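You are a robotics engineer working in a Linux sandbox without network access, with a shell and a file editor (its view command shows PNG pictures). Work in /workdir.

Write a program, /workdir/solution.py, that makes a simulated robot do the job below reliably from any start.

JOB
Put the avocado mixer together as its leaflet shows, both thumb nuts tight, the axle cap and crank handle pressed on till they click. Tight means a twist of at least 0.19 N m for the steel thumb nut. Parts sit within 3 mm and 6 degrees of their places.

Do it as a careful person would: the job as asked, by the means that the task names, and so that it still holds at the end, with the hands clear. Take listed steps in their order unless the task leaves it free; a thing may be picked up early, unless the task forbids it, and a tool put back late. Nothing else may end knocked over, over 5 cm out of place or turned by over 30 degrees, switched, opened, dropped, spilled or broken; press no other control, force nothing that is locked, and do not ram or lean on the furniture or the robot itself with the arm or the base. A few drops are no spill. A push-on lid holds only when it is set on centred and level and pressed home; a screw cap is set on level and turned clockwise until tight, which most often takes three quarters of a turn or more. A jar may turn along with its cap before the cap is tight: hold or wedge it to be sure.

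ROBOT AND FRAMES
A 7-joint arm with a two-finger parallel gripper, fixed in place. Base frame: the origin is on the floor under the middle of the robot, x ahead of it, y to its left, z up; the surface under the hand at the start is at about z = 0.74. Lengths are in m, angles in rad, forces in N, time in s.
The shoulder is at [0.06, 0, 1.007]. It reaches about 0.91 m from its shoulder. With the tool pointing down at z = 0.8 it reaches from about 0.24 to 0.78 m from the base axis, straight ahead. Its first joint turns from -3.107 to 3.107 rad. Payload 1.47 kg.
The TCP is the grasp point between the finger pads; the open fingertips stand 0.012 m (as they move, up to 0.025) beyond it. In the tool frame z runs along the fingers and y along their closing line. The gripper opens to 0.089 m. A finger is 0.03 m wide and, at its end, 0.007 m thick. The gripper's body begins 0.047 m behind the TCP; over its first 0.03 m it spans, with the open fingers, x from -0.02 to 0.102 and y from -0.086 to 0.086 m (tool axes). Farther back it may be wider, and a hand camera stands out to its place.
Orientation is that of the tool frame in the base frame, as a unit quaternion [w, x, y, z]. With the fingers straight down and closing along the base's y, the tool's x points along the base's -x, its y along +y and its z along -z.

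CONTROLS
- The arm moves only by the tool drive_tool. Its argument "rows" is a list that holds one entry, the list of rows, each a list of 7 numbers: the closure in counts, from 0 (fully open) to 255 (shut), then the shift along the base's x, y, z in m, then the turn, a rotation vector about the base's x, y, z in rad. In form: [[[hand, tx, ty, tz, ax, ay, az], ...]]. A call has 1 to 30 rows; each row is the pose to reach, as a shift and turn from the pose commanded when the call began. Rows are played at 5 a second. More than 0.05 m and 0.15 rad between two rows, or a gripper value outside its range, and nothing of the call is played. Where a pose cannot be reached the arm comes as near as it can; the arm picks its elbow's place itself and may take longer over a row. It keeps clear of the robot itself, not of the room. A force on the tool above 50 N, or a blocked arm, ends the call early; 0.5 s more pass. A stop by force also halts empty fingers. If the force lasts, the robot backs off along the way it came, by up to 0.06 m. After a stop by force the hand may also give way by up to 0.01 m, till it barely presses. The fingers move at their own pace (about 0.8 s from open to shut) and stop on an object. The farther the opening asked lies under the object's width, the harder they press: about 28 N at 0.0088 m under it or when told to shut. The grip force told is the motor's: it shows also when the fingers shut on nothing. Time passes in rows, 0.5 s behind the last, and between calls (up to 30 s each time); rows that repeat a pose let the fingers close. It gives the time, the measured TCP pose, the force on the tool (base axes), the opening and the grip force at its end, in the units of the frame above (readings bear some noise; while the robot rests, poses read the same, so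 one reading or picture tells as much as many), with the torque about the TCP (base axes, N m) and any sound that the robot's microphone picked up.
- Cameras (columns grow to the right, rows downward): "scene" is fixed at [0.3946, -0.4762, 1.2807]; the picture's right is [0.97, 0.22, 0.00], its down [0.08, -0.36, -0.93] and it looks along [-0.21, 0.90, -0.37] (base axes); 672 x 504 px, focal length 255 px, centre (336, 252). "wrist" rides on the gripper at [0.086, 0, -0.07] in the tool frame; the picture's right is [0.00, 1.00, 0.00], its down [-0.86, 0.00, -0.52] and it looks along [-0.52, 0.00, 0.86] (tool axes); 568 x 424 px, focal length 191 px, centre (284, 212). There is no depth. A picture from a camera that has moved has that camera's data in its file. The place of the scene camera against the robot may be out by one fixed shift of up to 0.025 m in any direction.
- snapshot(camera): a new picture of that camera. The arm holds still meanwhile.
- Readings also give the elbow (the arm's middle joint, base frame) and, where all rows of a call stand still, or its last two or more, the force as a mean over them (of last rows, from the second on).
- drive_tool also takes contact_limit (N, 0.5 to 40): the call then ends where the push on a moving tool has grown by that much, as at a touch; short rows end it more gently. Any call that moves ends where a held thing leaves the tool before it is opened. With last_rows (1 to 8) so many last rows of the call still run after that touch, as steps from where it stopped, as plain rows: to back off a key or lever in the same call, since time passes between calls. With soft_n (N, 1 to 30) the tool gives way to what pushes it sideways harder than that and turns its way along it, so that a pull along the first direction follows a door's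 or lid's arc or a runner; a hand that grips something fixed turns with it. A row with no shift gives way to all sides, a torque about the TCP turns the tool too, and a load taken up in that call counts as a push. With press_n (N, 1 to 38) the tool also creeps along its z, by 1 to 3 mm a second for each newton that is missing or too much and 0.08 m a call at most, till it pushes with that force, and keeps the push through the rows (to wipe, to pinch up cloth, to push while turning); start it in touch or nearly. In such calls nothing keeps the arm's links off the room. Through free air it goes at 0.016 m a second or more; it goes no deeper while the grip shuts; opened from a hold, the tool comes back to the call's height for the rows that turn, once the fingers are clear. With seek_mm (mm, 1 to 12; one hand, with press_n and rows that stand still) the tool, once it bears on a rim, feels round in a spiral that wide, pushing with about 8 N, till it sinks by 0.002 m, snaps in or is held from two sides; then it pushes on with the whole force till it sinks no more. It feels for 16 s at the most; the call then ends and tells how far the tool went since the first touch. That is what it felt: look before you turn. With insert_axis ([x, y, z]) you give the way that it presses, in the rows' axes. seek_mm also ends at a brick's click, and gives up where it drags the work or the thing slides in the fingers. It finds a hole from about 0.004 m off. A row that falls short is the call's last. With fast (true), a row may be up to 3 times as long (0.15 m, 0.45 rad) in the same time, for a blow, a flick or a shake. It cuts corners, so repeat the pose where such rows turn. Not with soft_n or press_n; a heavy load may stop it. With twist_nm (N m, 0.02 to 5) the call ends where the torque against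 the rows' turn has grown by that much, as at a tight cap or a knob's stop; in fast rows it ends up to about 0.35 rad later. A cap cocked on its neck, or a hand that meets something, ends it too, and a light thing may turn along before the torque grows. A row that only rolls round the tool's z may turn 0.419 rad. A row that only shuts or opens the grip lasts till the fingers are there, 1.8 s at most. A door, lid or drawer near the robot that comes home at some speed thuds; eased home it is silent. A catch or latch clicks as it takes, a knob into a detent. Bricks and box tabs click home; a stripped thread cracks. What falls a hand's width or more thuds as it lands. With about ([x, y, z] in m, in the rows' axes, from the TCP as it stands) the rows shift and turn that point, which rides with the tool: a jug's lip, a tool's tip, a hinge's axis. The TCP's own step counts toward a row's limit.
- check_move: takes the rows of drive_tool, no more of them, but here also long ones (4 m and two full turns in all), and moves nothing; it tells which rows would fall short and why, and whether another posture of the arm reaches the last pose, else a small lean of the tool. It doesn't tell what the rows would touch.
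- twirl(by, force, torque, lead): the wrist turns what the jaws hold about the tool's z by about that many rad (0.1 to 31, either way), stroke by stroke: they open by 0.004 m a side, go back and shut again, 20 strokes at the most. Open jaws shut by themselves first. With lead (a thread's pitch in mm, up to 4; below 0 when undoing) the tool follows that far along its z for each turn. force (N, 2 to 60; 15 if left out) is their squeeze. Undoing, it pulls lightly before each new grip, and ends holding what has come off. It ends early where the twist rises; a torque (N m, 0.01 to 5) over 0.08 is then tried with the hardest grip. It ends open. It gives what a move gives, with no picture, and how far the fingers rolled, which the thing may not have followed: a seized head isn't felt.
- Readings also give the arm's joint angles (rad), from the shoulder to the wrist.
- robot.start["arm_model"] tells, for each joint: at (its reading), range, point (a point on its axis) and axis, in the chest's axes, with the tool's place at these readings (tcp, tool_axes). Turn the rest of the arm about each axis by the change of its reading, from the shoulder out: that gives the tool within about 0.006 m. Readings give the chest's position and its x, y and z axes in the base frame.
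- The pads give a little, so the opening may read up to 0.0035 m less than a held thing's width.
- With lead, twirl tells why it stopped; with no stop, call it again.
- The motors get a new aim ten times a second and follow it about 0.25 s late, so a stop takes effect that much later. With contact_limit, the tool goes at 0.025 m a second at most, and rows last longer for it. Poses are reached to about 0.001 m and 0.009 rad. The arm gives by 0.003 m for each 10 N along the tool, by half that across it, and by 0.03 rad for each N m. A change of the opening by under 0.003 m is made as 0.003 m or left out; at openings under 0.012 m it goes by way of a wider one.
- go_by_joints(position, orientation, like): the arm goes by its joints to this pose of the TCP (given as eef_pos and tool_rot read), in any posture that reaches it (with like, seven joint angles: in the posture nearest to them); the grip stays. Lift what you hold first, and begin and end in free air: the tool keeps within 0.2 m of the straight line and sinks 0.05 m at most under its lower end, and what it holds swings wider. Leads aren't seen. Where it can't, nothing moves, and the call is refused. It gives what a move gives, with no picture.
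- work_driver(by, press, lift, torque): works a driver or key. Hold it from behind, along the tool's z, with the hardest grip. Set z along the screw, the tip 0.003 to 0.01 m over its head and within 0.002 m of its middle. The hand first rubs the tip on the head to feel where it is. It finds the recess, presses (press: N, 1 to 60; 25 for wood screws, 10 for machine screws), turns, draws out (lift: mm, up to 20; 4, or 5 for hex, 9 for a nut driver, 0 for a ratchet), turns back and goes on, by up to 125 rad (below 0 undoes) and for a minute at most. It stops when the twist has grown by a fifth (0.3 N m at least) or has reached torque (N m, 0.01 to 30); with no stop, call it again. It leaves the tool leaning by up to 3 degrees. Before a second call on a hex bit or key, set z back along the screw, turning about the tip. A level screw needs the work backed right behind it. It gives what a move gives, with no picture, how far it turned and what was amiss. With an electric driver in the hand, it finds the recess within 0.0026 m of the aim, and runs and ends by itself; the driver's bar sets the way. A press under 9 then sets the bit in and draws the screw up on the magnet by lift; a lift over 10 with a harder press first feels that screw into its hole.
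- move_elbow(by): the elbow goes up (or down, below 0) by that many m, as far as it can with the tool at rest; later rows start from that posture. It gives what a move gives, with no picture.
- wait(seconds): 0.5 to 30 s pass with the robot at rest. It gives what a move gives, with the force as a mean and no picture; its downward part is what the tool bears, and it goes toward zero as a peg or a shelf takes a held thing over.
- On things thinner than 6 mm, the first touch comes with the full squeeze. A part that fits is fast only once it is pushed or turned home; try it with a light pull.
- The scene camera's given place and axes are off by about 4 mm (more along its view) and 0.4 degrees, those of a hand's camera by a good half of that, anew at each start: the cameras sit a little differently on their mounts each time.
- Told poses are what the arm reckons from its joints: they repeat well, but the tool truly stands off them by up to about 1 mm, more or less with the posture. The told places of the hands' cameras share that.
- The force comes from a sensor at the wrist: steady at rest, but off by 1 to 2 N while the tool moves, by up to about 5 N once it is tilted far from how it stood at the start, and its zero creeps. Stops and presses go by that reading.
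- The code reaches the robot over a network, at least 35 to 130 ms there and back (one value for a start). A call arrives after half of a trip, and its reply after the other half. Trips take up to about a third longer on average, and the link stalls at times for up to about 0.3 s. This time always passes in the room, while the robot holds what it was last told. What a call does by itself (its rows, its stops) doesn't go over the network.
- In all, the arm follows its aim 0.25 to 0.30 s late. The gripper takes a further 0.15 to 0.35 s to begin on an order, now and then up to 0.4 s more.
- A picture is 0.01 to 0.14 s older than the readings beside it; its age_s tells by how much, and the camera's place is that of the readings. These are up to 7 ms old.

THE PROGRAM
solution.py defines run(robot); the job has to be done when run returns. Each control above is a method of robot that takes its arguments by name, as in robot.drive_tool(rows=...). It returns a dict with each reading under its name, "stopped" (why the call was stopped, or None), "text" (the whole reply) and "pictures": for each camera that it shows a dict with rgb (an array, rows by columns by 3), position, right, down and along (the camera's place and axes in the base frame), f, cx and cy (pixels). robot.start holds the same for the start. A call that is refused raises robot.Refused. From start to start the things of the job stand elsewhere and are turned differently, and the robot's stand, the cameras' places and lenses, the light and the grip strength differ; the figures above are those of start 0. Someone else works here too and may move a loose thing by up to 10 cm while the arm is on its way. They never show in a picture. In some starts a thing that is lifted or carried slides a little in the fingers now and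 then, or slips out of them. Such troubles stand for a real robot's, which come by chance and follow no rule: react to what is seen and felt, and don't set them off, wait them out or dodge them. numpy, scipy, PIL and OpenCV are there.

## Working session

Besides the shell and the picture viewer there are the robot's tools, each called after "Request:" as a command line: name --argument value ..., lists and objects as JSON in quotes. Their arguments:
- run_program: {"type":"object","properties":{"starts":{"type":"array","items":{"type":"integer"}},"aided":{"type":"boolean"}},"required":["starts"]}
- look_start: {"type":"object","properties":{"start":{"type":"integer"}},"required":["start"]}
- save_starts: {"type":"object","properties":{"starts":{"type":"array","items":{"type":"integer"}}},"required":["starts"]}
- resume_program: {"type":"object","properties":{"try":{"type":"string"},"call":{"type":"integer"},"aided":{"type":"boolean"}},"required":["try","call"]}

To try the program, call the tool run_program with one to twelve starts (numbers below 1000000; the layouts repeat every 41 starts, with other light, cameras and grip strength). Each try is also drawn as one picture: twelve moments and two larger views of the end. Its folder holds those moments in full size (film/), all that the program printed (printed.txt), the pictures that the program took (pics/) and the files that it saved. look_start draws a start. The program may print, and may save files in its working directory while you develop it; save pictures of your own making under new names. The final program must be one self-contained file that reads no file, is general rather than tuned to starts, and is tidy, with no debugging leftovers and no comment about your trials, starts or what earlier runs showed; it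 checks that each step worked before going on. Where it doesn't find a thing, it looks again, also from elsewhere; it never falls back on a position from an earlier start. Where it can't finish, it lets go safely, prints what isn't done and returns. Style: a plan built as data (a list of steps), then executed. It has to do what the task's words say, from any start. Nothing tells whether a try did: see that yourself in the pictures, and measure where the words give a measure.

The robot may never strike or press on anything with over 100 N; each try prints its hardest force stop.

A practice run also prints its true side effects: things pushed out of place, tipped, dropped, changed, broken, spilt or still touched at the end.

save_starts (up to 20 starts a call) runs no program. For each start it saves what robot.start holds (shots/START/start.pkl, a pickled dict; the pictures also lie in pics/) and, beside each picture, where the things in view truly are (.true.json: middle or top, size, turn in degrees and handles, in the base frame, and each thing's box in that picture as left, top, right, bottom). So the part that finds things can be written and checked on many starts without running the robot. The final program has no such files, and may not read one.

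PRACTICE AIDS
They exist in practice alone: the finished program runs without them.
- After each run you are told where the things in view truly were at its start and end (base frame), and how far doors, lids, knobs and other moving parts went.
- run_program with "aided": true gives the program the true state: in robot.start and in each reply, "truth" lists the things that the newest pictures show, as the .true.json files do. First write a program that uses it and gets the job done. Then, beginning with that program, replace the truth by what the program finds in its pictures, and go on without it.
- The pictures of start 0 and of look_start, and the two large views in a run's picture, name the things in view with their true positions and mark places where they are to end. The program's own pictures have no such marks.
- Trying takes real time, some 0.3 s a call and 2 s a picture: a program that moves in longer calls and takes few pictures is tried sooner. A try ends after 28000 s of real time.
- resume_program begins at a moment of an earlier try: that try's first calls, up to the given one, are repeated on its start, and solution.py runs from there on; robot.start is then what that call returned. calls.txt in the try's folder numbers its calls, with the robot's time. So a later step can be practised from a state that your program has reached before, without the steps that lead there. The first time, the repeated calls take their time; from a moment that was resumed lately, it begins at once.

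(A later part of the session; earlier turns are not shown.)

```bash
cd /workdir/dev; cat src/50_bench* src/55_pilot* src/45_relief*
```

```text
# ---------------------------------------------------------------- what is known of the table

class Bench:
    """The parts with their poses, and the lie of the land round them."""

    def __init__(self):
        self.parts = make_parts()
        self.stand = self.parts["stand"]
        self.top = self.bare = self.searched = np.ones((WORLD.side, WORLD.side), bool)
        self.ground = np.full(self.top.shape, TABLE, np.float32)

    def known(self, *skipped):
        return [part for part in self.parts.values() if part.pose and part not in skipped]

    def bulks(self, *skipped):
        return [(part.bulk, part.pose) for part in self.known(*skipped)]

    def screens(self, part):
        """The things that may hide some of a part."""
        return [(other.shape, other.pose) for other in self.known(part) if other.name != "bowl"]

    def relief(self, *skipped):
        return Relief(self.bulks(*skipped), self.ground)

    def note_table(self, views):
        """Limits the search for parts to the table top, a little overhang and what can be reached."""
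        self.top = table_top(views)
        self.bare = sky(views, [], [0])[0] & self.top
        self.searched = (distance_to(self.top) < 0.03) & (distance_to(self.bare) < 0.075) & WORLD.around(SHOULDER, 0.89)

    def note_ground(self, views):
        """Maps what is no part. Where the table shows neither bare nor under a part, there is at least a low rack."""
        standing = [(shape, pose) for shape, pose in self.bulks() if pose(shape.corners)[:, 2].min() < TABLE + 5 * MM]
        self.bare |= cv2.dilate(covered(standing), disc(4)).astype(bool) & self.top
        self.bare = cv2.morphologyEx(np.uint8(self.bare), cv2.MORPH_CLOSE, disc(2)) > 0
        self.ground = carve(views, self.bulks(), self.top)
        self.ground[self.top & ~self.bare & (self.ground < TABLE + RACK * MM)] = TABLE + RACK * MM

    def room(self, *skipped):
        """How far each cell lies from anything but bare table."""
        return distance_to(~self.bare | (covered(self.bulks(*skipped)) > 0))

    def clashes(self, part, pose):
        """Whether a part so posed would lie within another thing."""
        points = pose((part.shape.corners[::5] + part.shape.middle) / 2)
        inside = [shape.distance(other.inverse()(points)) < 1 * MM for shape, other in nearby(self.bulks(part), pose.p)]
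        return bool(inside) and np.any(inside, 0).mean() > 0.3

    def levels(self, part, centre, reach):
        """The heights at which a part may rest near a point, each with the cells where it may."""
        tops = self.relief(part).exact
        slack = disc(4)
        levels = {TABLE: self.searched & (cv2.erode(tops, slack) == TABLE)}
        for level in part.ledges:
            support = np.abs(np.where(self.bare | (tops > TABLE), tops, TABLE + RACK * MM) - level) < 2 * MM
            levels[level] = self.searched & (cv2.dilate(np.uint8(support), slack) > 0)
        wanted = WORLD.around(centre, reach)
        for spot in part.absent:
            wanted &= ~WORLD.around(spot, max(20 * MM, 0.7 * part.shape.size))
        return {level: cells & wanted for level, cells in levels.items() if level == TABLE or cells[wanted].any()}

    def candidates(self, part, views, centre, reach, spots=7):
        """(likeness, pose) for a part within reach of a point and clear of the other things, the best first."""
        found = matches(part, views, centre, reach, self.levels(part, centre, reach), self.screens(part), spots)
        return (entry for entry in found if not self.clashes(part, entry[1]))

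    def search(self, part, views, centre, reach, spots=7):
        return next(self.candidates(part, views, centre, reach, spots), (0, None))

    def over_stand(self, point):
        return self.stand.shape.distance(at_height(self.stand.pose.inverse()(point), 5 * MM)[None])[0] < 0

    def behind_stand(self, points):
        """Whether the mixer will stand between the robot and these points."""
        rays, stand = (points - SHOULDER)[..., :2], self.stand.pose.p
        lengths = np.linalg.norm(rays, axis=-1)
        return (lengths > radius(stand)) & (rays @ heading(azimuth(stand))[:2] > lengths * np.cos(24 * DEG))

    def move_stand(self, pose):
        """Notes a new pose of the stand, with all that is fitted to it."""
        pose = upright(at_height(pose.p, TABLE), pose.yaw)
        shift, self.stand.pose = pose @ self.stand.pose.inverse(), pose
        for part in self.known():
            if part.seat:
                part.pose = shift @ part.pose

    def guests(self, holder):
        return [part for part in self.parts.values() if part.home and part.home[0] == holder.name and not part.handled]

    def find_holder(self, holder, views, centre, reach):
        """Finds a holder at the place and in the turn at which its parts show in it too, and notes them there."""
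        guests, options = self.guests(holder), []
        for guest in guests:
            guest.pose = None
        for (score, found), spin in itertools.product(self.candidates(holder, views, centre, reach), (0, HALF)):
            pose = found.turned(UP * spin)
            places = [(guest, upright(pose(np.array(guest.home[1]) * MM), pose.yaw)) for guest in guests]
            if score > 0.05 and all(np.linalg.norm(flat(place.p - spot)) > 0.02 for guest, place in places for spot in guest.absent):
                options.append((score * np.mean([standing_fit(guest, place, views) for guest, place in places]), pose, places))
        log("   holder", holder.name, *(("%.3f" % o[0], o[1].p[:2].round(3).tolist()) for o in sorted(options, key=lambda o: -o[0])[:3]))  #D
        if options:
            _, holder.pose, places = max(options, key=lambda option: option[0])
            for guest, place in places:
                guest.pose = place

    def find_missing(self, views, centre, reach):
        for part in self.parts.values():
            if part.pose is None and self.guests(part):
                self.find_holder(part, views, centre, reach)
            elif part.pose is None and (part.handled or not part.home):
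                score, pose = self.search(part, views, centre, reach)
                part.pose = pose if score > 0.08 else None


class Pilot:
    """Takes the hand, and the part in it, over all that stands on the table."""

    def __init__(self, arm, bench):
        self.arm, self.bench = arm, bench
        self.part = self.grasp = self.hold = self.source = None

    def carry(self, part, grasp=None, hold=None):
        """Notes the part in the fingers, or None, with its grasp and its pose in the tool frame."""
        self.part, self.grasp, self.hold, self.source = part, grasp, hold, part and part.pose
        self.arm.held_width = self.arm.opening if part else 0

    def loaded(self, skin):
        return np.vstack([skin, self.hold(self.part.bulk.skin)]) if self.part else skin

    def route(self, goal):
        """The way round to a clear height over the goal, rising no higher and no sooner than the things between ask."""
        start, relief, skin = self.arm.aim, self.bench.relief(), self.loaded(hand_skin(self.arm.opening))
        track = [start, *arc(start, goal)]
        heights = np.array([pose.p[2] for pose in track])
        if self.part:
            heights[1:-1] = heights.min()
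        elif np.linalg.norm(flat(goal.p - start.p)) > 0.15:
            heights = heights.clip(TABLE + 0.2)

        def poses():
            return [within_reach(pose.at(z)) for pose, z in zip(track, heights)]

        for _ in range(2):
            clear = [pose.p[2] + relief.depth(relief.wide, np.vstack([pose(skin), forearm_skin(pose)])) + 12 * MM for pose in poses()]
            heights = np.max([heights, clear, clear[:1] + clear[:-1], clear[1:] + clear[-1:]], 0).clip(None, CEILING)
            heights = np.minimum(np.maximum.accumulate(heights), np.maximum.accumulate(heights[::-1])[::-1])
        return climb(start, heights[0]) + poses()[1:]

    def go_over(self, goal, down=False):
        """Goes to a clear height over the goal, or down to it."""
        def travel():
            way = self.route(goal)
            self.arm.move(*way, *([goal] + climb(goal, way[-1].p[2]))[-2::-1] * down)

        try:
            travel()
        except OutOfReach:
            log("   NOTE posture", np.round(self.arm.reply["joint angles"], 1))  #D
            self.arm.reset_posture()
            travel()
        self.arm.raise_elbow()

    def descend(self, goal, force):
        """Comes down on the goal until the push grows by that force. Returns whether it got there."""
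        return self.arm.touch(goal, force, climb(goal, self.arm.aim.p[2])[::-1])


# ---------------------------------------------------------------- room for the hand

def disc(r):
    return cv2.getStructuringElement(cv2.MORPH_ELLIPSE, (2 * r + 1, 2 * r + 1))


def box_skin(x0, x1, y0, y1, z0, z1, spacing):
    """Points all over a box's faces."""
    ticks = [np.linspace(a, b, int(np.ceil(abs(b - a) / spacing)) + 1) for a, b in ((x0, x1), (y0, y1), (z0, z1))]
    points = np.stack(np.meshgrid(*ticks), -1).reshape(-1, 3)
    return points[((points == (x0, y0, z0)) | (points == (x1, y1, z1))).any(1)] * MM


BODY_SKIN = np.vstack([box_skin(-29, 29, -54, 54, -120, -47, 9), box_skin(28, 112, -17, 17, -112, -64, 9),
                       box_skin(-60, -28, -22, 22, -130, -83, 11), box_skin(-40, 40, -40, 40, -290, -120, 16)])


@functools.lru_cache(maxsize=100)
def finger_skin(opening):
    half, tip = opening / 2 / MM, fingertip(opening) / MM
    sections = ((0, 7, tip - 15, tip, 3.8), (0, 15, tip - 50, tip - 15, 5), (0, 32, tip - 62, tip - 45, 8),
                (0, 48, tip - 88, tip - 62, 8))
    return np.vstack([box_skin(-15, 15, side * (half + a), side * (half + b), z0, z1, spacing)
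                      for side in (1, -1) for a, b, z0, z1, spacing in sections])


def hand_skin(*openings):
    return np.vstack([BODY_SKIN, *map(finger_skin, openings)])


def forearm_skin(tool):
    """Points under the wrist and the forearm, with the elbow up."""
    wrist = wrist_centre(tool)
    side = unit(np.cross(SHOULDER - wrist, UP))
    spine = wrist + np.arange(-0.03, 0.26, 0.03)[:, None] * forearm(wrist)
    return np.vstack([spine + 0.055 * (np.sin(a) * side - np.cos(a) * UP) for a in (-1.2, -0.6, 0, 0.6, 1.2)])


def footprint(corners):
    return cv2.convexHull(WORLD.cells(corners)[:, ::-1])


def distance_to(mask):
    return cv2.distanceTransform(np.uint8(mask == 0), cv2.DIST_L2, 5) * WORLD.step


def covered(things):
    mask = np.zeros((WORLD.side, WORLD.side), np.uint8)
    for shape, pose in things:
        for block in shape.blocks:
            cv2.fillConvexPoly(mask, footprint(pose(np.vstack([block.low, block.high]))), 1)
    return mask


def sky(views, things, levels):
    """For each level, the cells through which some view sees bare table or one of the things."""
    empty = np.zeros((len(levels), WORLD.side, WORLD.side), bool)
    for view in views:
        bare = np.uint8(view.colours["table"] > 128) | cv2.dilate(view.outline(things), disc(2))
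        bare = cv2.morphologyEx(bare * view.clear, cv2.MORPH_OPEN, disc(2))
        near = WORLD.nearness(view) > 0.65 ** -2
        for layer, level in zip(empty, levels):
            layer |= near & (WORLD.project(view, bare, TABLE + level) > 0)
    return empty


def table_top(views):
    """The cells within the outline of the blue table."""
    blue = cv2.morphologyEx(np.uint8(WORLD.shares(views, "table", [TABLE])[0] > 0.5), cv2.MORPH_OPEN, disc(3))
    _, labels, stats, _ = cv2.connectedComponentsWithStats(blue)
    areas = stats[1:, cv2.CC_STAT_AREA]
    top = np.zeros_like(blue)
    if len(areas):
        pieces = np.isin(labels, 1 + np.flatnonzero(areas > 0.1 * areas.max()))
        cv2.fillConvexPoly(top, cv2.convexHull(cv2.findNonZero(np.uint8(pieces))), 1)
    return top > 0


def depth_behind(mask):
    """How far each cell of a mask lies behind the mask's edge, as seen from the robot."""
    half = WORLD.side // 2
    polar = cv2.warpPolar(np.uint8(mask), (half, 1440), (half, half), half, cv2.WARP_FILL_OUTLIERS)
    steps = np.arange(half, dtype=np.float32)
    runs = steps - np.maximum.accumulate(np.where(polar > 0, 0, steps), 1)
    return WORLD.step * cv2.warpPolar(runs, mask.shape, (half, half), half, cv2.WARP_INVERSE_MAP | cv2.WARP_FILL_OUTLIERS)


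def carve(views, things, top):
    """The heights of all that isn't among the things. What hides the table behind it is taken to lean back."""
    levels = np.array([0, 8, 16, 28, 45, 65, 90, 120, 160, 210, 270]) * MM
    heights, solid = np.zeros(top.shape, np.float32), top
    for empty, level in zip(sky(views, things, levels[:-1]), levels[1:]):
        solid = solid & ~empty
        heights[solid] = level
    heights = cv2.morphologyEx(heights, cv2.MORPH_OPEN, disc(1))
    return TABLE + np.minimum(heights, np.maximum(0.065, 1.8 * depth_behind(heights > 0)))


class Relief:
    """The heights of all that stands on the table: of the known things exactly, and of everything grown by two margins."""

    def __init__(self, things, ground):
        self.exact = np.full_like(ground, TABLE)
        tops = [pose(np.vstack([block.low, block.high])) for shape, pose in things for block in shape.blocks]
        for corners in sorted(tops, key=lambda points: points[:, 2].max()):
            cv2.fillConvexPoly(self.exact, footprint(corners), float(corners[:, 2].max()))
        self.near = np.maximum(cv2.dilate(self.exact, disc(2)), ground)
        self.wide = cv2.dilate(self.near, disc(7))
        self.ground = ground

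    @staticmethod
    def depth(layer, points):
        """How far the deepest of the points lies under a layer's top."""
        return float((WORLD.read(layer, points) - points[:, 2]).max())

    def crowding(self, points):
        """Zero for points in the clear, about one for points close to something, ten or more where they hit it."""
        depths = [self.depth(layer, points) / MM for layer in (self.exact, self.ground, self.near, self.wide)]
        return float(np.clip(np.array(depths) / (1, 10, 4, 20), 0, (5, 6, 1.5, 1)) @ (10, 1, 1, 1))
```

```bash
cd /workdir/dev; cat src/60_eye*; cat rl.py p1.py devrun.py
```

```text
# ---------------------------------------------------------------- looking

CAMERA = np.array([0.086, 0.0, -0.07])
ANY_HAND = hand_skin(14 * MM, 50 * MM, FULL_OPENING)
SURVEY_HEIGHT = 1.04
SURVEY_RINGS = ((0.42, 90, (62, 34, 6, -22)), (0.63, -90, (-58, -36, -14, 8, 30)))


def first_direction(views):
    """The azimuth at which the views show green things on the blue table."""
    chart = Chart(SHOULDER, 0.9, 0.01)
    green, table = (cv2.blur(chart.shares(views, colour, [TABLE + 0.01])[0], (size, size))
                    for colour, size in (("green", 15), ("table", 41)))
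    return azimuth(chart.places().reshape(-1, 3)[np.argmax(green * table)])


class Eye:
    """Takes pictures with the hand camera and keeps the bench true to them."""

    def __init__(self, pilot):
        self.pilot, self.arm, self.bench = pilot, pilot.arm, pilot.bench
        self.correction = Pose()
        self.direction = first_direction([View(picture) for picture in self.arm.robot.start["pictures"].values()])
        self.overview = []

    def shoot(self, with_load=False):
        screens = [(hand_shape(self.arm.opening), self.arm.here)]
        if self.pilot.part and not with_load:
            screens.append((self.pilot.part.bulk, self.arm.here @ self.pilot.hold))
        return View(self.arm.robot.snapshot(camera="wrist")["pictures"]["wrist"], self.correction, screens)

    def raised(self, tool, relief):
        """The pose, raised till the hand is well clear at any opening."""
        points = np.vstack([tool(self.pilot.loaded(ANY_HAND)), forearm_skin(tool)])
        return tool.shifted(UP * max(0, relief.depth(relief.wide, points) + 13 * MM))

    def viewpoint(self, point, yaw, beyond, height, relief):
        """A tool pose with the camera that high over a point and that far beyond it, or as near to that as can be."""
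        for pitch, back in ((0, 0), (14, 0), (28, 0.035), (42, 0.08)):
            tool = pointing_down(np.zeros(3), yaw, pitch * DEG)
            tool = self.raised(tool.shifted(point + (beyond - back) * heading(yaw) + height * UP - tool(CAMERA)), relief)
            if stretch(tool) < ARM_REACH:
                break
        return within_reach(self.raised(within_reach(tool), relief))

    def shoot_from(self, tools):
        views = []
        for tool in tools:
            self.pilot.go_over(tool, down=True)
            views.append(self.shoot())
        return views

    def look_at(self, point, height=0.125):
        """Two views of a point, one from above and one aslant."""
        relief, outward = self.bench.relief(), azimuth(point)
        side = np.sign(wrap(lean_of(self.arm.aim)[1] - outward)) or 1
        return self.shoot_from(self.viewpoint(point, outward + way * 35 * DEG, beyond, height, relief)
                               for way, beyond in ((side, 0.055), (-side, 0.0)))

    def look_round(self):
        """Views of the whole table."""
        relief = self.bench.relief()
        self.overview = self.shoot_from(
            within_reach(self.raised(pointing_down(at_height(SHOULDER + r * heading(az), SURVEY_HEIGHT), az + roll * DEG), relief))
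            for r, roll, angles in SURVEY_RINGS for az in self.direction + np.array(angles) * DEG)
        self.bench.note_table(self.overview)

    def find_stand(self):
        stand = self.bench.stand
        for direction in (self.direction, 45 * DEG, -45 * DEG, 110 * DEG, -110 * DEG):
            self.direction = direction
            self.look_round()
            score, pose = self.bench.search(stand, self.overview, SHOULDER + 0.45 * heading(direction), 0.6)
            if score > 0.08:
                break
        else:
            raise Trouble("the stand is nowhere to be seen")
        if abs(wrap(azimuth(pose.p) - self.direction)) > 15 * DEG:
            self.direction = azimuth(pose.p)
            self.look_round()
        self.correction = calibrate([(stand.shape, pose, np.array([4, 4, 0.01, 0.01, 0.01, 2]))], best_views(self.overview, pose.p, 5))
        self.apply_correction(self.overview)
        stand.pose = refine(stand.shape, upright(at_height(pose.p, TABLE), pose.yaw), best_views(self.overview, pose.p, 5), ON_TABLE)

    def apply_correction(self, views):
        for view in views:
            view.pose = view.told @ self.correction

    def take_stock(self):
        """Finds all loose things in the overview and maps the rest."""
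        for part in self.bench.known(self.bench.stand):
            if not part.seat:
                part.pose = None
        self.bench.find_missing(self.overview, SHOULDER + 0.45 * heading(self.direction), 0.6)
        self.bench.note_ground(self.overview)

    def calibrate(self):
        """Finds the camera's offset by rolling the hand close over a bar."""
        bench, stand = self.bench, self.bench.stand
        for bar in (bench.parts["top plate"], bench.parts["gear deck"]):
            if bar.pose and radius(bar.middle) < 0.68:
                relief, outward = bench.relief(), azimuth(bar.middle)
                views = self.shoot_from(within_reach(self.raised(pointing_down(bar.middle + 0.06 * UP, outward + roll * DEG), relief))
                                        for roll in (-135, -45, 45, 135))
                if self.examine(bar, views):
                    things = [(stand.shape, stand.pose, np.array(ON_TABLE)), (bar.shape, bar.pose, np.array([3, 3, 3, 2, 2, 2]))]
                    self.correction = calibrate(things, views + best_views(self.overview, stand.pose.p, 6))
                    return self.apply_correction(self.overview)

    def examine(self, part, views):
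        """Measures a part where it is thought to be. Returns whether it is there."""
        bench, spot = self.bench, part.middle
        others = nearby(bench.screens(part), spot)
        if (part.home or bench.over_stand(spot)) and part.pose.tilt < 10 * DEG:
            turns = [part.pose.turned(UP * angle * DEG) for angle in (range(-6, 7, 3) if part.period == HALF else [0])]
            part.pose = measure(part, slide(part.shape, turns, views, grid(12 * MM, 1 * MM), others), views, others, [part.pose.p[2]])
            shown = likeness(part, part.pose, views, others) > (0.12 if part.home else 0.05)
        else:
            rough = [pose for _, pose in itertools.islice(bench.candidates(part, views, spot, 0.025, spots=2), 4)]
            poses = [measure(part, pose, views, others, [TABLE, *part.ledges]) for pose in (*rough, settle(part, part.pose, views, others))]
            part.pose = max(poses, key=lambda pose: close_likeness(part, pose, views, others))
            score = likeness(part, part.pose, views, others)
            log("   search", part.name, "%.2f" % score)  #D
            shown = score > 0.5 or (score > 0.2 and not self.mistaken(part, score, views))
        part.fit = agreement(part.shape, part.pose, views, others)
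        return shown and part.fit > 0.27

    def mistaken(self, part, score, views):
        """Whether another loose part fits better where this one is thought to be; that one is then noted there."""
        spot, kept, part.pose = part.middle, part.pose, None
        rivals = [rival for rival in self.bench.parts.values() if rival.colour == part.colour and rival.shape is not part.shape
                  and rival.grips and not (rival.seat or rival.home)]
        found = [(rival, *self.bench.search(rival, views, spot, 0.015, spots=1)) for rival in rivals]
        part.pose = kept
        for rival, better, pose in found:
            if better > 1.1 * score and np.linalg.norm(pose(rival.shape.middle) - spot) < 0.015:
                rival.pose, rival.absent = pose, []
                return True
        return False

    def relocate(self, part, views, centre, reach):
        """Looks for a part round a point; one that came in a holder is first sought by that."""
        bench = self.bench
        part.pose = None
        if part.home and not part.handled:
            bench.find_holder(bench.parts[part.home[0]], views, centre, reach + 0.05)
        else:
            score, pose = bench.search(part, views, centre, reach)
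            part.pose = pose if score > 0.06 else None

    def locate(self, part):
        """Finds the exact pose of a loose part, looking ever more widely if it isn't where it was."""
        for attempt in range(9):
            if attempt in (1, 2) and part.last_seen is not None:
                self.relocate(part, self.look_at(at_height(part.last_seen, TABLE), 0.17 + 0.06 * attempt), part.last_seen, 0.15 * attempt)
            elif attempt in (4, 7):
                part.absent, part.handled = [], part.handled or attempt == 7
                self.direction += (5 if attempt == 4 else -10) * DEG
                self.look_round()
                self.take_stock()
            elif attempt:
                self.relocate(part, self.overview, SHOULDER + 0.45 * heading(self.direction), 0.6)
            if part.pose:
                spot = part.middle
                if self.examine(part, self.look_at(at_height(spot, part.pose(part.shape.corners)[:, 2].max()))):
                    part.absent, part.last_seen = [], part.middle
                    return
                log("   not at", part.name, spot.round(3), attempt)  #D
                part.pose, part.last_seen = None, spot if attempt == 0 else part.last_seen
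                part.absent += [spot] if attempt else []
        raise Trouble("it is nowhere to be seen")

    def still_there(self, part):
        """Whether a new picture shows the part where it was measured. A place that was doubted and then measured again holds."""
        views, others = [self.shoot()], nearby(self.bench.screens(part), part.middle)
        shifts = grid(8 * MM, 0.8 * MM)
        scores = agreement(part.shape, part.pose, views, others, shifts)
        close = scores[np.linalg.norm(shifts, axis=1) < 2.5 * MM].max()
        log("   there? %.2f of %.2f, fit %.2f" % (close, scores.max(), part.fit), (shifts[scores.argmax()] / MM).round(1))  #D
        if close > max(0.85 * scores.max(), 0.45 * part.fit):
            return True
        before, part.doubted = part.doubted, part.middle
        return before is not None and np.linalg.norm(before - part.middle) < 2 * MM

    def check_hold(self):
        """Corrects the pose of the part in the fingers, if a picture shows that it has slid."""
        pilot, tool, view = self.pilot, self.arm.here, self.shoot(with_load=True)
        shape, pivot, believed = pilot.part.shape, pilot.grasp.contact, tool @ pilot.hold

        def fit(option):
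            return agreement(shape, option, [view], shifts=grid(1.5 * MM, 0.75 * MM)).max()

        kept = max(fit(believed.shifted(UP * rise * MM)) for rise in (-1, 0, 1))
        slid = [believed.shifted(UP * rise * MM) for rise in (*range(-15, -2), 3, 4, 5)]
        turned = [believed.turned(tool.R[:, 1] * sign * angle * DEG, believed(pivot)).shifted(UP * rise * MM)
                  for sign in (1, -1) for angle in (3, 4.5, 6, 8, 10, 13, 16, 20) for rise in (0, -6)]
        options = [(1.1 * kept, believed)] + [(fit(pose), pose) for pose in slid] + [(fit(pose) / 1.08, pose) for pose in turned]
        pose = max(options, key=lambda option: option[0])[1]
        if pilot.grasp.grip.wall:
            pose = refine(shape, pose, [view], (1, 2, 0.5, 2, 2, 0.3), pivot=pivot, axes=tool.R, reaches=(3, 2, 1.5, 1.5))
        log("   hold %.2f %.2f" % (kept, max(option[0] for option in options[1:])), ((pose(pivot) - believed(pivot)) @ tool.R / MM).round(1), (turn_vector(pose.R @ believed.R.T) @ tool.R / DEG).round(1))  #D
        pilot.hold = tool.inverse() @ pose
        view.clear &= 1 - view.outline([(pilot.part.bulk, pose)])
        return view

    def stand_fit(self, pose, views):
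        fitted = [(part.shape, pose @ part.seat) for part in self.bench.known() if part.seat]
        return agreement(self.bench.stand.shape, pose, views, fitted)

    def stand_stayed(self, view):
        stand = self.bench.stand
        scores = [self.stand_fit(stand.pose.shifted(shift), [view]) for shift in grid(1.5 * MM, 1.5 * MM)]
        log("   stand stayed? %.2f of %.2f" % (max(scores), stand.fit))  #D
        return max(scores) > 0.5 * stand.fit

    def track_stand(self, views, reach=3 * MM):
        """Measures the stand anew, and seeks it farther off if it isn't within reach of where it was."""
        bench, stand = self.bench, self.bench.stand
        fitted = [(part.shape, part.pose) for part in bench.known() if part.seat]
        turns = [stand.pose.turned(UP * angle) for angle in np.linspace(-1, 1, 2 * int(reach / (2 * MM)) + 1) * reach / 0.12]
        pose = refine(stand.shape, slide(stand.shape, turns, views, grid(reach, 1.5 * MM), fitted), views, ON_TABLE, fitted)
        if self.stand_fit(pose, views) < 0.7 * stand.fit:
            found = matches(stand, views, stand.pose.p, 0.14, {TABLE: bench.searched}, [], 3)
            poses = [upright(at_height(other.p, TABLE), pose.yaw + wrap(other.yaw - pose.yaw, HALF)) for _, other in found]
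            pose = max([pose] + [refine(stand.shape, other, views, ON_TABLE) for other in poses], key=lambda p: self.stand_fit(p, views))
        jump = np.linalg.norm(pose(stand.shape.corners) - stand.pose(stand.shape.corners), axis=1).max()
        bench.move_stand(pose if jump > 1.2 * MM or not stand.fit else stand.pose.towards(pose, 0.5))
        stand.fit = self.stand_fit(stand.pose, views)
        log("   stand jump %.1f fit %.2f" % (jump / MM, stand.fit))  #D

    def inspect(self, x=0.0, reach=3 * MM):
        """Looks at the stand, about x along it, and measures it and the parts on it that guide others."""
        bench, stand = self.bench, self.bench.stand
        top = max([TABLE + 0.12] + [part.top[2] for part in bench.known() if part.seat])
        views = self.look_at(at_height(stand.pose(EX * x), top), 0.13)
        self.track_stand(views, reach)
        for part in bench.known():
            if part.seat and part.name in GUIDES:
                start = upright(stand.pose(part.seat.p), part.pose.yaw)
                spread = (0.7, 0.7, 0.7, 1, 1, 5) if part.name != "gear deck" else (0.7, 0.7, 0.7, 0.5, 0.2, 0.3)
                part.pose = refine(part.shape, start, views, spread, bench.screens(part), pivot=np.zeros(3), reaches=(3, 2, 1.5, 1.5))
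        return views

    def seated(self, part, seat, views, short=0.0):
        """Whether the views show a part on its seat, or at most that much short of it. Otherwise it is noted where they show it."""
        others = nearby(self.bench.screens(part), seat.p)
        starts = [slide(part.shape, [seat], views, np.arange(*heights)[:, None] * MM * UP, others) for heights in ((-4, 3), (3, 80))]
        poses = [refine(part.shape, pose, views, (1.5, 1.5, 2, 2, 2, 4 if part.period else 0.01), others) for pose in starts]
        scores = [agreement(part.shape, pose, views, others) for pose in poses]
        best = int(scores[1] > 1.15 * scores[0])
        log("   seated? %.2f %.2f" % tuple(scores), *(((p.p - seat.p) / MM).round(1) for p in poses), "tilt %.1f" % (poses[best].tilt / DEG))  #D
        shown = scores[best] > 0.26 and colour_shares(part, poses[best], views)[0, 0] > 0.18
        part.pose, part.fit = poses[best] if shown else None, scores[best]
        off, allowed = poses[best](part.shape.peak) - seat(part.shape.peak), 2.3 * MM + 0.02 * part.shape.height + short
        return shown and np.hypot(*off[:2]) < 3.5 * MM and off[2] < allowed and part.pose.tilt < 6 * DEG
# helpers for looking at a run's pictures: pic(run,n) is the n-th snapshot (p-number in the log)
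from tf import *
def files(run): return [f[:-4] for f in sorted(glob.glob(f'/workdir/runs/{run}/pics/*wrist.png'),key=lambda f:int(f.split('/')[-1].split('_')[0]))]
def state(run,k):
    s=pickle.load(open(f'/workdir/runs/{run}/state{k}.pkl','rb')); B=Bench(); M=np.load(f'/workdir/runs/{run}/maps.npz')
    B.top,B.bare,B.searched,B.ground=(M[k] for k in('top','bare','searched','ground'))
    P=lambda r:r and Pose(*r)
    for n,(po,se,h,fit,ls) in s['parts'].items():
        p=B.parts[n]; p.pose,p.seat,p.handled,p.fit,p.last_seen=P(po),P(se),h,fit,ls
    return B,P(s['corr']),s
def view(run,n,corr=Pose(),op=.03,extra=(),first=0):
    fs=files(run); p=load(fs[n-first-(0 if fs[0].split('/')[-1].startswith('000') else 1)]); t=View(p).told@MOUNT.inverse()
    v=View(p,corr,[(hand_shape(op),t),*extra]); v.tool=t; return v
def room_pic(B,extra=()):
    im=np.zeros(B.top.shape+(3,),np.uint8); im[B.top]=(70,70,70); im[B.bare]=(90,120,200); im[B.ground>TABLE+.001]=(200,120,60); im[B.ground>TABLE+.03]=(255,60,60)
    im[covered(B.bulks())>0]=(60,200,60)
    for r in (.25,.64,.7,.8): cv2.circle(im,WORLD.cells(SHOULDER)[::-1].tolist(),int(r/WORLD.step),(255,255,255),1)
    return im[420:,420:][::-1,::-1]
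def shots(run):
    f=open(f'/workdir/runs/{run}/shots.pkl','rb'); out={}
    while True:
        try: p,c,t=pickle.load(f); out[p]=(c,t)
        except EOFError: return out
from rl import *
def go(B,k):
    F=Fitter.__new__(Fitter); F.bench=B; P=Planner(B); step=PLAN[k]; part=B.parts[step.part]; seat=F.seat_for(step)[0]
    t=time.time(); P.to_seat(part,seat,step.entry*MM,MILD); P.to_seat(part,seat,step.entry*MM,STEEP); r=P.to_table(part,HIT)
    print('   plan time %.1f'%(time.time()-t), r and (r[1].p.round(3), azimuth(wrist_centre(part.pose@r[0].tool))/DEG, radius(wrist_centre(part.pose@r[0].tool))))
B,c,s=state('028_start12',3); go(B,3)
B,c,s=state('028_start16',8); go(B,8)
for run in ('028_start7','028_start2'):
  for y in (84,100,-84,-100):
    B,c,s=state(run,12); B.parts['top plate'].pose=B.stand.pose@upright(np.array([0,y*MM,0]),0); print('   plan ---',run,y); go(B,12)
import pickle,os,time,sys
import re
SEEN={'text','time_s','eef_pos','tool_rot','wrist_force','ft_torque','gripper_width','gripper_force','joint angles','elbow',"joints allow a turn about the tool's z of",'chest position','chest axes','truth','pictures','taken','mean force'}
SHOTS=open('shots.pkl','wb')
STOP=None
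LOG=open('log.txt','w',buffering=1)
DEV={'calls':0,'truth':[],'t':0,'robot':None}
TN={'stand':'mixer stand','bowl':'mixer bowl','paddle':'mashing paddle','bushing':'brass bushing','first sleeve':'spacer sleeve','second sleeve':'spacer sleeve','first nut':'steel thumb nut','second nut':'steel thumb nut','cap':'axle cap','handle':'crank handle'}
def log(*a):
    print(*a,file=LOG)
    if 'TROUBLE' in str(a[0]): print('[%s c%d]'%(DEV.get('part'),DEV['calls']),*[str(x)[:90] for x in a])
def _wrap(robot):
    for name in ('drive_tool','snapshot','wait','move_elbow','go_by_joints'):
        def f(*a,_f=getattr(robot,name),_n=name,**k):
            DEV['calls']+=1; r=_f(*a,**k); DEV['t']=r.get('time_s',DEV['t'])
            if _n=='snapshot': DEV['truth']=r.get('truth',[]); DEV['pics']=DEV.get('pics',0)+1
            if _n=='snapshot': pickle.dump((DEV['pics'],DEV['calls'],DEV['truth']),SHOTS); SHOTS.flush()
            for key in r:
                if key not in SEEN and not key.startswith('stopped'): log('     >>',DEV['calls'],key,str(r[key])[:100])
            if r.get('stopped') and not any(w in r['stopped'] for w in('as much as was asked','torque grew')): log('     >>',DEV['calls'],r['stopped'][:160])
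            return r
        setattr(robot,name,f)
def dev_err(part,pose):
    tr=[t for t in DEV['truth'] if t['name']==TN.get(part.name,part.name)]
    if not tr or pose is None: return ''
    c=pose(part.shape.corners); c=(c.min(0)+c.max(0))/2
    t=min(tr,key=lambda t:np.linalg.norm(c-t['centre']))
    return 'ERR %s tilt %.0f/%s'%(((c-t['centre'])/MM).round(1),pose.tilt/DEG,t.get('tilt'))+(' dyaw %.1f'%(wrap(pose.yaw-t['yaw']*DEG,part.period)/DEG) if part.period else '')
def _after(cls,name,fn):
    old=getattr(cls,name)
    def f(self,*a,**k):
        r=old(self,*a,**k); fn(self,r,*a); return r
    setattr(cls,name,f)
_after(Eye,'locate',lambda s,r,p:log('   located c%d p%d'%(DEV['calls'],DEV['pics']),p.middle.round(3),'r %.2f fit %.2f'%(radius(p.middle),p.fit),dev_err(p,p.pose)))
_after(Eye,'check_hold',lambda s,r:log('   in hand c%d p%d'%(DEV['calls'],DEV['pics']),dev_err(s.pilot.part,s.arm.here@s.pilot.hold)))
_after(Eye,'seated',lambda s,r,p,seat,v,*_:log('   seat c%d p%d'%(DEV['calls'],DEV['pics']),dev_err(p,seat),'stand',dev_err(s.bench.stand,s.bench.stand.pose)))
_after(Eye,'calibrate',lambda s,r:log('calibration',(s.correction.p/MM).round(2),(turn_vector(s.correction.R)/MM).round(1),'missing',[p.name for p in s.bench.parts.values() if not p.pose]))
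def _raw(p): return p and (p.p,p.R)
def _pose(r): return r and Pose(*r)
def dev_step(F,left):
    DEV['part']=left[0].part; B=F.bench; k=len(PLAN)-len(left)
    log('== %d %s call %d t=%.0f cpu=%.0f'%(k,left[0].part,DEV['calls'],DEV['t'],time.process_time()))
    if 'maps' not in DEV: DEV['maps']=1; np.savez_compressed('maps.npz',top=B.top,bare=B.bare,searched=B.searched,ground=B.ground)
    pickle.dump(dict(k=k,calls=DEV['calls'],pics=DEV.get('pics',0),t=DEV['t'],corr=_raw(F.eye.correction),direction=F.eye.direction,closure=F.arm.closure,aim=_raw(F.arm.aim),
        parts={n:(_raw(p.pose),_raw(p.seat),p.handled,p.fit,p.last_seen) for n,p in B.parts.items()}),open(f'state{k}.pkl','wb'))
    if STOP is not None and k>=STOP: raise SystemExit
def dev_resume(F,left):
    robot=F.arm.robot; _wrap(robot)
    if robot.start['time_s']<1: return False
    import glob
    S=[(pickle.load(open(f,'rb')),f) for f in sorted(glob.glob('/workdir/runs/*/state*.pkl'),key=os.path.getmtime) if int(f.split('/')[3][:3])>17]
    S=[(s,f) for s,f in S if abs(s['t']-robot.start['time_s'])<.35 and np.linalg.norm(s['aim'][0]-F.arm.here.p)<.004]
    s,f=S[-1]; B=F.bench; M=np.load(os.path.dirname(f)+'/maps.npz')
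    B.top,B.bare,B.searched,B.ground=(M[k] for k in('top','bare','searched','ground'))
    for n,(po,se,h,fit,ls) in s['parts'].items():
        p=B.parts[n]; p.pose,p.seat,p.handled,p.fit,p.last_seen=_pose(po),_pose(se),h,fit,ls
    F.eye.correction,F.eye.direction,F.arm.closure,F.arm.aim=_pose(s['corr']),s['direction'],s['closure'],_pose(s['aim'])
    DEV.update(calls=s['calls'],pics=s['pics'],t=s['t']); del left[:s['k']]; log('resumed',f); return True
def dev_end(F):
    import resource
    print('t=%.0f calls=%d cpu=%.0f mem=%dM'%(DEV['t'],DEV['calls'],time.process_time(),resource.getrusage(0).ru_maxrss/1024))
```

```bash
cd /workdir/dev; cat src/25_parts*; sed -n 1,110p src/40_arm*
```

```text
# ---------------------------------------------------------------- the parts (sizes in mm, origin under the middle)

POST = 100
RACK = 15
LEDGES = (10, RACK, 89, 124, 168)
ALL_ROUND, FLATS, SIDES, ENDS = tuple(range(0, 360, 15)), tuple(range(0, 360, 60)), (90, 270), (0, 180)
GUIDES = ("paddle", "gear deck", "short axle", "crank axle", "crank arm")
ON_TABLE = (3, 3, 0.001, 0.001, 0.001, 1.5)
ROUND, HEX, HALF, FULL = 0.0, 60 * DEG, 180 * DEG, 360 * DEG


@dataclass
class Grip:
    """Where the pads meet a part: along a line through the point at, from one z to another, and so far apart.
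    closings lists the directions (deg) in which they may close. wall is the slope (deg) of a thin wall that they pinch.
    All this holds in the part's axes, turned by the (roll, pitch) in deg of frame. doubt is the cost of an unsure grip."""
    span: tuple
    width: float
    closings: tuple = ALL_ROUND
    at: tuple = (0, 0)
    wall: float = 0
    frame: tuple = (0, 0)
    doubt: float = 0


@dataclass(eq=False)
class Part:
    """A thing on the table.

    period: the turn after which it looks the same.
    grips: how it is held for fitting; spare: other grips, to set it upright.
    rests: the (roll, pitch) in deg at which it can lie; unless it comes in a holder, it is picked up from the first.
    levels: the heights besides the table's at which it can lie, before it has been handled.
    bulk: the room that it takes, where that is more than its shape shows.
    home: the holder in which it comes, and its place there.
    seat: its place on the stand, once it is there; fast: it was felt to click or to get tight there.
    fit: how well its edges agreed with the pictures when it was last measured.
    doubted: a spot at which a last look did not show it; absent: spots where it was looked for in vain.
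    failed: tool poses in which it was grasped in vain."""
    name: str
    colour: str
    shape: Shape
    period: float
    grips: tuple = ()
    rests: tuple = ((0, 0),)
    spare: tuple = ()
    levels: tuple = (10,)
    bulk: Shape = None
    home: tuple = None
    pose: Pose = None
    seat: Pose = None
    handled: bool = False
    fast: bool = False
    fit: float = 0.0
    last_seen: np.ndarray = None
    doubted: np.ndarray = None
    absent: list = field(default_factory=list)
    failed: list = field(default_factory=list)

    def __post_init__(self):
        self.bulk = self.bulk or self.shape

    @property
    def middle(self):
        return self.pose(self.shape.middle)

    @property
    def top(self):
        return self.pose(self.shape.peak)

    @property
    def ledges(self):
        """The heights above the table at which it may lie now: once handled, it may have fallen on anything."""
        return TABLE + np.array(LEDGES if self.handled else self.levels) * MM


def stand_shape():
    posts = [lathe((7, 14.4), (7, 112), (4, 112), (4, 180), (2.8, 182), x=x, weight=0.5) for x in (-POST, POST)]
    return Shape(box(-115.3, 115.3, -59.5, 59.5, 0, 14.4) + posts[0] + posts[1], [circle(39.3, 14.4)], 3)


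def bar_shape(half_width, height, holes):
    return Shape(box(-114, 114, -half_width, half_width, 0, height), [circle(r, height, x) for x, r in holes], 2)


def bored(blocks, outline, size):
    """A shape with a hole through it along z."""
    return Shape(blocks, [outline(size, 0), outline(size, blocks[-1].high[0, 2] / MM)], 1)


def wheel(r, z0, z1):
    return lathe((r, z0), (r, z1), weight=0.3)


def leaning(*pitches):
    return tuple((0, pitch) for pitch in pitches)


def by_ends(length, width):
    """The grips on the two ends of a round part that lies on its side: straight, or from corner to corner."""
    return [Grip((-4, 8), np.abs(heading(skew * DEG)) @ (length, width, 0), (skew, skew + 180), (length / 2, 0),
                 frame=(0, -90), doubt=3 * bool(skew)) for skew in (0, 30, -30, 60, -60)]


def across(span, width, *places):
    """The grips across a bar at these places along it."""
    return [Grip(span, width, SIDES, (x, 0)) for x in places]


def make_parts():
    board = Shape(box(-100, 100, -62, 62, 0, 10), spacing=3)
    pins = [box(x - r, x + r, y - r, y + r, 10, 28)[0]
            for x, y, r in ((58, 33, 3), (-80, -31, 3), (14, -29, 3), (72, -29, 3), (-36, -34, 8), (-32, 27, 3))]
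    bowl = Shape(lathe((39, 0), (56, 38), (58, 76)), [circle(55.1, 76)], 3)
    rim = [Grip((53, 76), 4.5, (angle, angle + 180), 54.3 * heading(angle * DEG)[:2], 3) for angle in ALL_ROUND]
    paddle = Shape(lathe((8.2, 0), (8.2, 58), (4.8, 58), (4.8, 118)) + box(-46, 46, -2.6, 2.6, 46, 50.5)
                   + box(-32, 32, -2.6, 2.6, 1, 5, weight=0.5)
                   + hex_bar(8.66, 118, 137) + hex_bar(8.66, 137, 140, 5.5))
    guard = Shape(lathe((13, 0), (13, 23)), [circle(6.1, 23), circle(6.1, 0), circle(60, 8)])
    deck = bar_shape(22, 12, [(-POST, 4.4), (0, 8.3), (32, 4.2), (64, 4.2), (POST, 4.4)])
    plate = bar_shape(17, 6, [(-POST, 4.4), (32, 4.6), (64, 5.5), (POST, 4.4)])
    bushing = bored(lathe((8, 0), (8, 10), (11, 10), (11, 18)), circle, 5.1)
    short_axle = Shape(lathe((3, 0), (4, 1), (4, 52), (3, 53)), [], 1)
    crank_axle = Shape(lathe((4, 0), (4, 10)) + hex_bar(8.66, 10, 80) + lathe((3, 80), (3, 90), (2.2, 91)), [], 1)
    small = bored(wheel(10.3, 0, 8) + lathe((8, 8), (8, 21)), hexagon, 9.1)
    double = bored(lathe((8, 0), (8, 8)) + wheel(22.3, 8, 16) + wheel(10.3, 16, 26) + lathe((8, 26), (8, 36.5)), circle, 4.1)
    drive = bored(lathe((8, 0), (8, 18)) + wheel(22.3, 18, 26) + lathe((8, 26), (8, 36.5)), hexagon, 9.1)
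    sleeve = bored(lathe((8.5, 0), (8.5, 38)), circle, 5.06)
    nut = bored(lathe((8.9, 0), (8.9, 4.5), (13, 4.5), (13, 13.3)), circle, 4.1)
    crank = Shape(lathe((10, 0), (10, 26)) + box(5, 61.4, -7.4, 7.4, 18.5, 25.3)
                  + lathe((3.9, 25.3), (3.9, 40.5), (2.9, 42), x=52, weight=0.5), [hexagon(9, 26), hexagon(9, 0)], 1)
    handle = Shape(lathe((9.9, 0), (12.8, 34), (8.7, 40)), [circle(4.1, 0)], 1)
    cap = Shape(lathe((9, 0), (9, 12.7), (7.15, 15.4)), [circle(3.1, 0)], 1)
    parts = [
        Part("stand", "green", stand_shape(), HALF, levels=()),
        Part("peg board", "wood", board, HALF, levels=(), bulk=Shape(board.blocks + pins)),
        Part("gear deck", "green", deck, FULL, across((2, 12), 44, 0, -35, 35, -70, 70),
             spare=across((2, 12), 44, -100, 100), levels=(RACK,)),
        Part("top plate", "steel", plate, FULL, across((-2, 6), 34, 0, -35, -70),
             spare=across((-2, 6), 34, 35, 70, -100, 100), levels=(RACK,)),
        Part("bowl", "cream", bowl, ROUND, rim, levels=()),
        Part("splash guard", "green", guard, ROUND, [Grip((10.5, 23), 26)],
             bulk=Shape(guard.blocks + lathe((60, 0), (60, 9)))),
        Part("axle block", "wood", Shape(box(-42, 42, -18, 18, 0, 15), spacing=2), HALF, levels=()),
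        Part("paddle", "steel", paddle, HALF, [Grip((120, 137), 8.66, FLATS)], ((92, 0), (0, 0)),
             home=("peg board", (-32, 27, 10))),
        Part("crank axle", "steel", crank_axle, HEX, [Grip((60, 80), 8.66, FLATS)], leaning(90, 0),
             home=("axle block", (24, 0, 6))),
        Part("short axle", "steel", short_axle, ROUND, [Grip((33, 52), 8)], leaning(90, 0),
             home=("axle block", (-24, 0, 6))),
        Part("double gear", "yellow", double, ROUND, [Grip((27.5, 36.5), 16)], leaning(0, 31, 50, 123, 180),
             [Grip((8, 16), 44.6)]),
        Part("drive gear", "blue", drive, HEX, [Grip((27.5, 36.5), 16)], leaning(0, 30, 53, 143, 180),
             [Grip((18, 26), 44.6)]),
        Part("crank arm", "black", crank, FULL, across((8, 26), 20, 0),
             ((0, 19), (0, 0), (90, 0), (-90, 0), (180, -17)),
             [Grip((16, 26), 71.4, ENDS, (25.7, 0)), Grip((-6, 6), 6.8, SIDES, (28, -21.9), frame=(-90, 0))]),
        Part("handle", "brown", handle, ROUND, [Grip((25, 37), 25.6)], leaning(0, 85, 180), by_ends(40, 23)),
        Part("cap", "red", cap, ROUND, [Grip((2.5, 12.7), 18)], leaning(0, 90, 180), by_ends(15.4, 17)),
        Part("small gear", "red", small, HEX, [Grip((10, 21), 16)], leaning(0, 95, 180),
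             [Grip((0, 8), 20.6), *by_ends(21, 18)]),
        Part("bushing", "yellow", bushing, ROUND, [Grip((11.5, 18), 22)], leaning(0, 85, 180),
             [Grip((10, 18), 22), *by_ends(18, 19)]),
        Part("first sleeve", "black", sleeve, ROUND, [Grip((22, 38), 17)], leaning(0, 90), by_ends(38, 17)),
        Part("second sleeve", "black", sleeve, ROUND, [Grip((22, 38), 17)], leaning(0, 90), by_ends(38, 17)),
        Part("first nut", "steel", nut, ROUND, [Grip((3.5, 13.3), 26)], leaning(0, 90, 180), by_ends(13.3, 23)),
        Part("second nut", "steel", nut, ROUND, [Grip((3.5, 13.3), 26)], leaning(0, 90, 180), by_ends(13.3, 23)),
    ]
    return {part.name: part for part in parts}
# ---------------------------------------------------------------- the arm

class Trouble(Exception):
    """Something did not go as planned; the step may be tried again."""


class OutOfReach(Trouble):
    """The arm could not follow a move in the posture that it is in."""


FULL_OPENING = 88.8 * MM
UPPER_ARM, FOREARM = 0.298, 0.351
ARM_NEAR, ARM_REACH = 0.16, 0.64
WRIST_RANGE = 2.7
SWEEP = 116 * DEG
MASTS, MAST_GAP = np.array([[-0.12, 0.16], [-0.12, -0.16]]), 0.215
CEILING = 1.15
DOWN_STIFFNESS, SIDE_STIFFNESS = 2400, 6700


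def fingertip(opening):
    """How far the fingertips stand beyond the TCP."""
    return np.sqrt(0.054 ** 2 - (opening / 2 - 0.009) ** 2) - 0.0286


def hand_shape(opening):
    """The fingers and the gripper's body in the tool frame."""
    half, tip = opening / 2 / MM, fingertip(opening) / MM
    blocks = box(-28, 28, -53, 53, -155, -47)
    for side in (1, -1):
        for thickness, z0, z1 in ((7, tip - 15, tip), (15, tip - 50, tip - 15), (46, tip - 85, tip - 42)):
            blocks += box(-15.5, 15.5, *sorted((side * half, side * (half + thickness))), z0, z1)
    return Shape(blocks, spacing=6)


def lean_of(tool):
    """The rotation that leans a tool from straight down, and its yaw before that."""
    lean = turn_between(-UP, tool.axis)
    return lean, bearing(lean.T @ tool.R[:, 0])


def wrist_turn(tool):
    return wrap(lean_of(tool)[1] - azimuth(tool.p))


def wrist_centre(tool):
    return tool.p - 0.247 * tool.axis - 0.076 * lean_of(tool)[0] @ heading(azimuth(tool.p))


def stretch(tool):
    return np.linalg.norm(wrist_centre(tool) - SHOULDER)


def standoff(tool):
    """How far the wrist stands out from the robot's body."""
    return (wrist_centre(tool) - SHOULDER) @ heading(azimuth(tool.p))


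def oversweep(tool):
    """By what angle the wrist is swung too far round, to where the camera's mast may stand in the arm's way."""
    angle = azimuth(wrist_centre(tool))
    return angle - np.clip(angle, -SWEEP, SWEEP)


def forearm(wrist):
    """The direction from the wrist to the elbow, with the elbow up."""
    span, back = min(np.linalg.norm(wrist - SHOULDER), UPPER_ARM + FOREARM), unit(SHOULDER - wrist)
    bend = np.arccos(np.clip((span ** 2 + FOREARM ** 2 - UPPER_ARM ** 2) / (2 * span * FOREARM), -1, 1))
    return turn(unit(np.cross(back, UP)) * bend) @ back


def wrist_suits(tool):
    """Whether the wrist stays well bent, so that it can't flip over, and the last joint within its range."""
    ahead, roll = -forearm(wrist_centre(tool)) @ tool.R, wrist_turn(tool)
    swing = wrap(bearing(ahead) - roll)
    return ahead[2] < np.cos(20 * DEG) and abs(swing) < 75 * DEG and max(abs(roll), abs(roll + swing)) < WRIST_RANGE


def reachable(tool):
    """Whether the arm can work in that pose: neither too far out nor too near the robot's body."""
    return (stretch(tool) < ARM_REACH and standoff(tool) > ARM_NEAR and not oversweep(tool) and wrist_suits(tool)
            and np.linalg.norm(MASTS - wrist_centre(tool)[:2], axis=1).min() > MAST_GAP)


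def line(start, goal, step=0.045, swing=0.14):
    count = int(max(1, np.ceil(np.linalg.norm(goal.p - start.p) / step), np.ceil(start.angle_to(goal) / swing)))
    return [start.towards(goal, (i + 1) / count) for i in range(count)]


def through(poses, *limits):
    """Rows on straight lines from the first pose through the others."""
    return [row for a, b in zip(poses, poses[1:]) for row in line(a, b, *limits)]


def arc(start, goal):
    """Poses round the shoulder that keep the last joint within its range."""
    def polar(tool):
        return np.r_[azimuth(tool.p), radius(tool.p), tool.p[2], wrist_turn(tool),
                     turn_vector(lean_of(tool)[0]) @ turn(UP * azimuth(tool.p))]

    a, b = polar(start), polar(goal)
    change = np.abs(b - a)
    count = int(max(1, np.ceil(np.linalg.norm(change[:3] * (max(a[1], b[1]), 1, 1)) / 0.044),
                    np.ceil((change[0] + change[3] + 1.5 * np.linalg.norm(change[4:])) / 0.14)))
    poses = []
    for az, r, z, roll, *lean in np.linspace(a, b, count + 1)[1:]:
        level = pointing_down(at_height(SHOULDER + r * heading(az), z), az + roll)
        poses.append(level.turned(turn(UP * az) @ lean))
    return poses
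```

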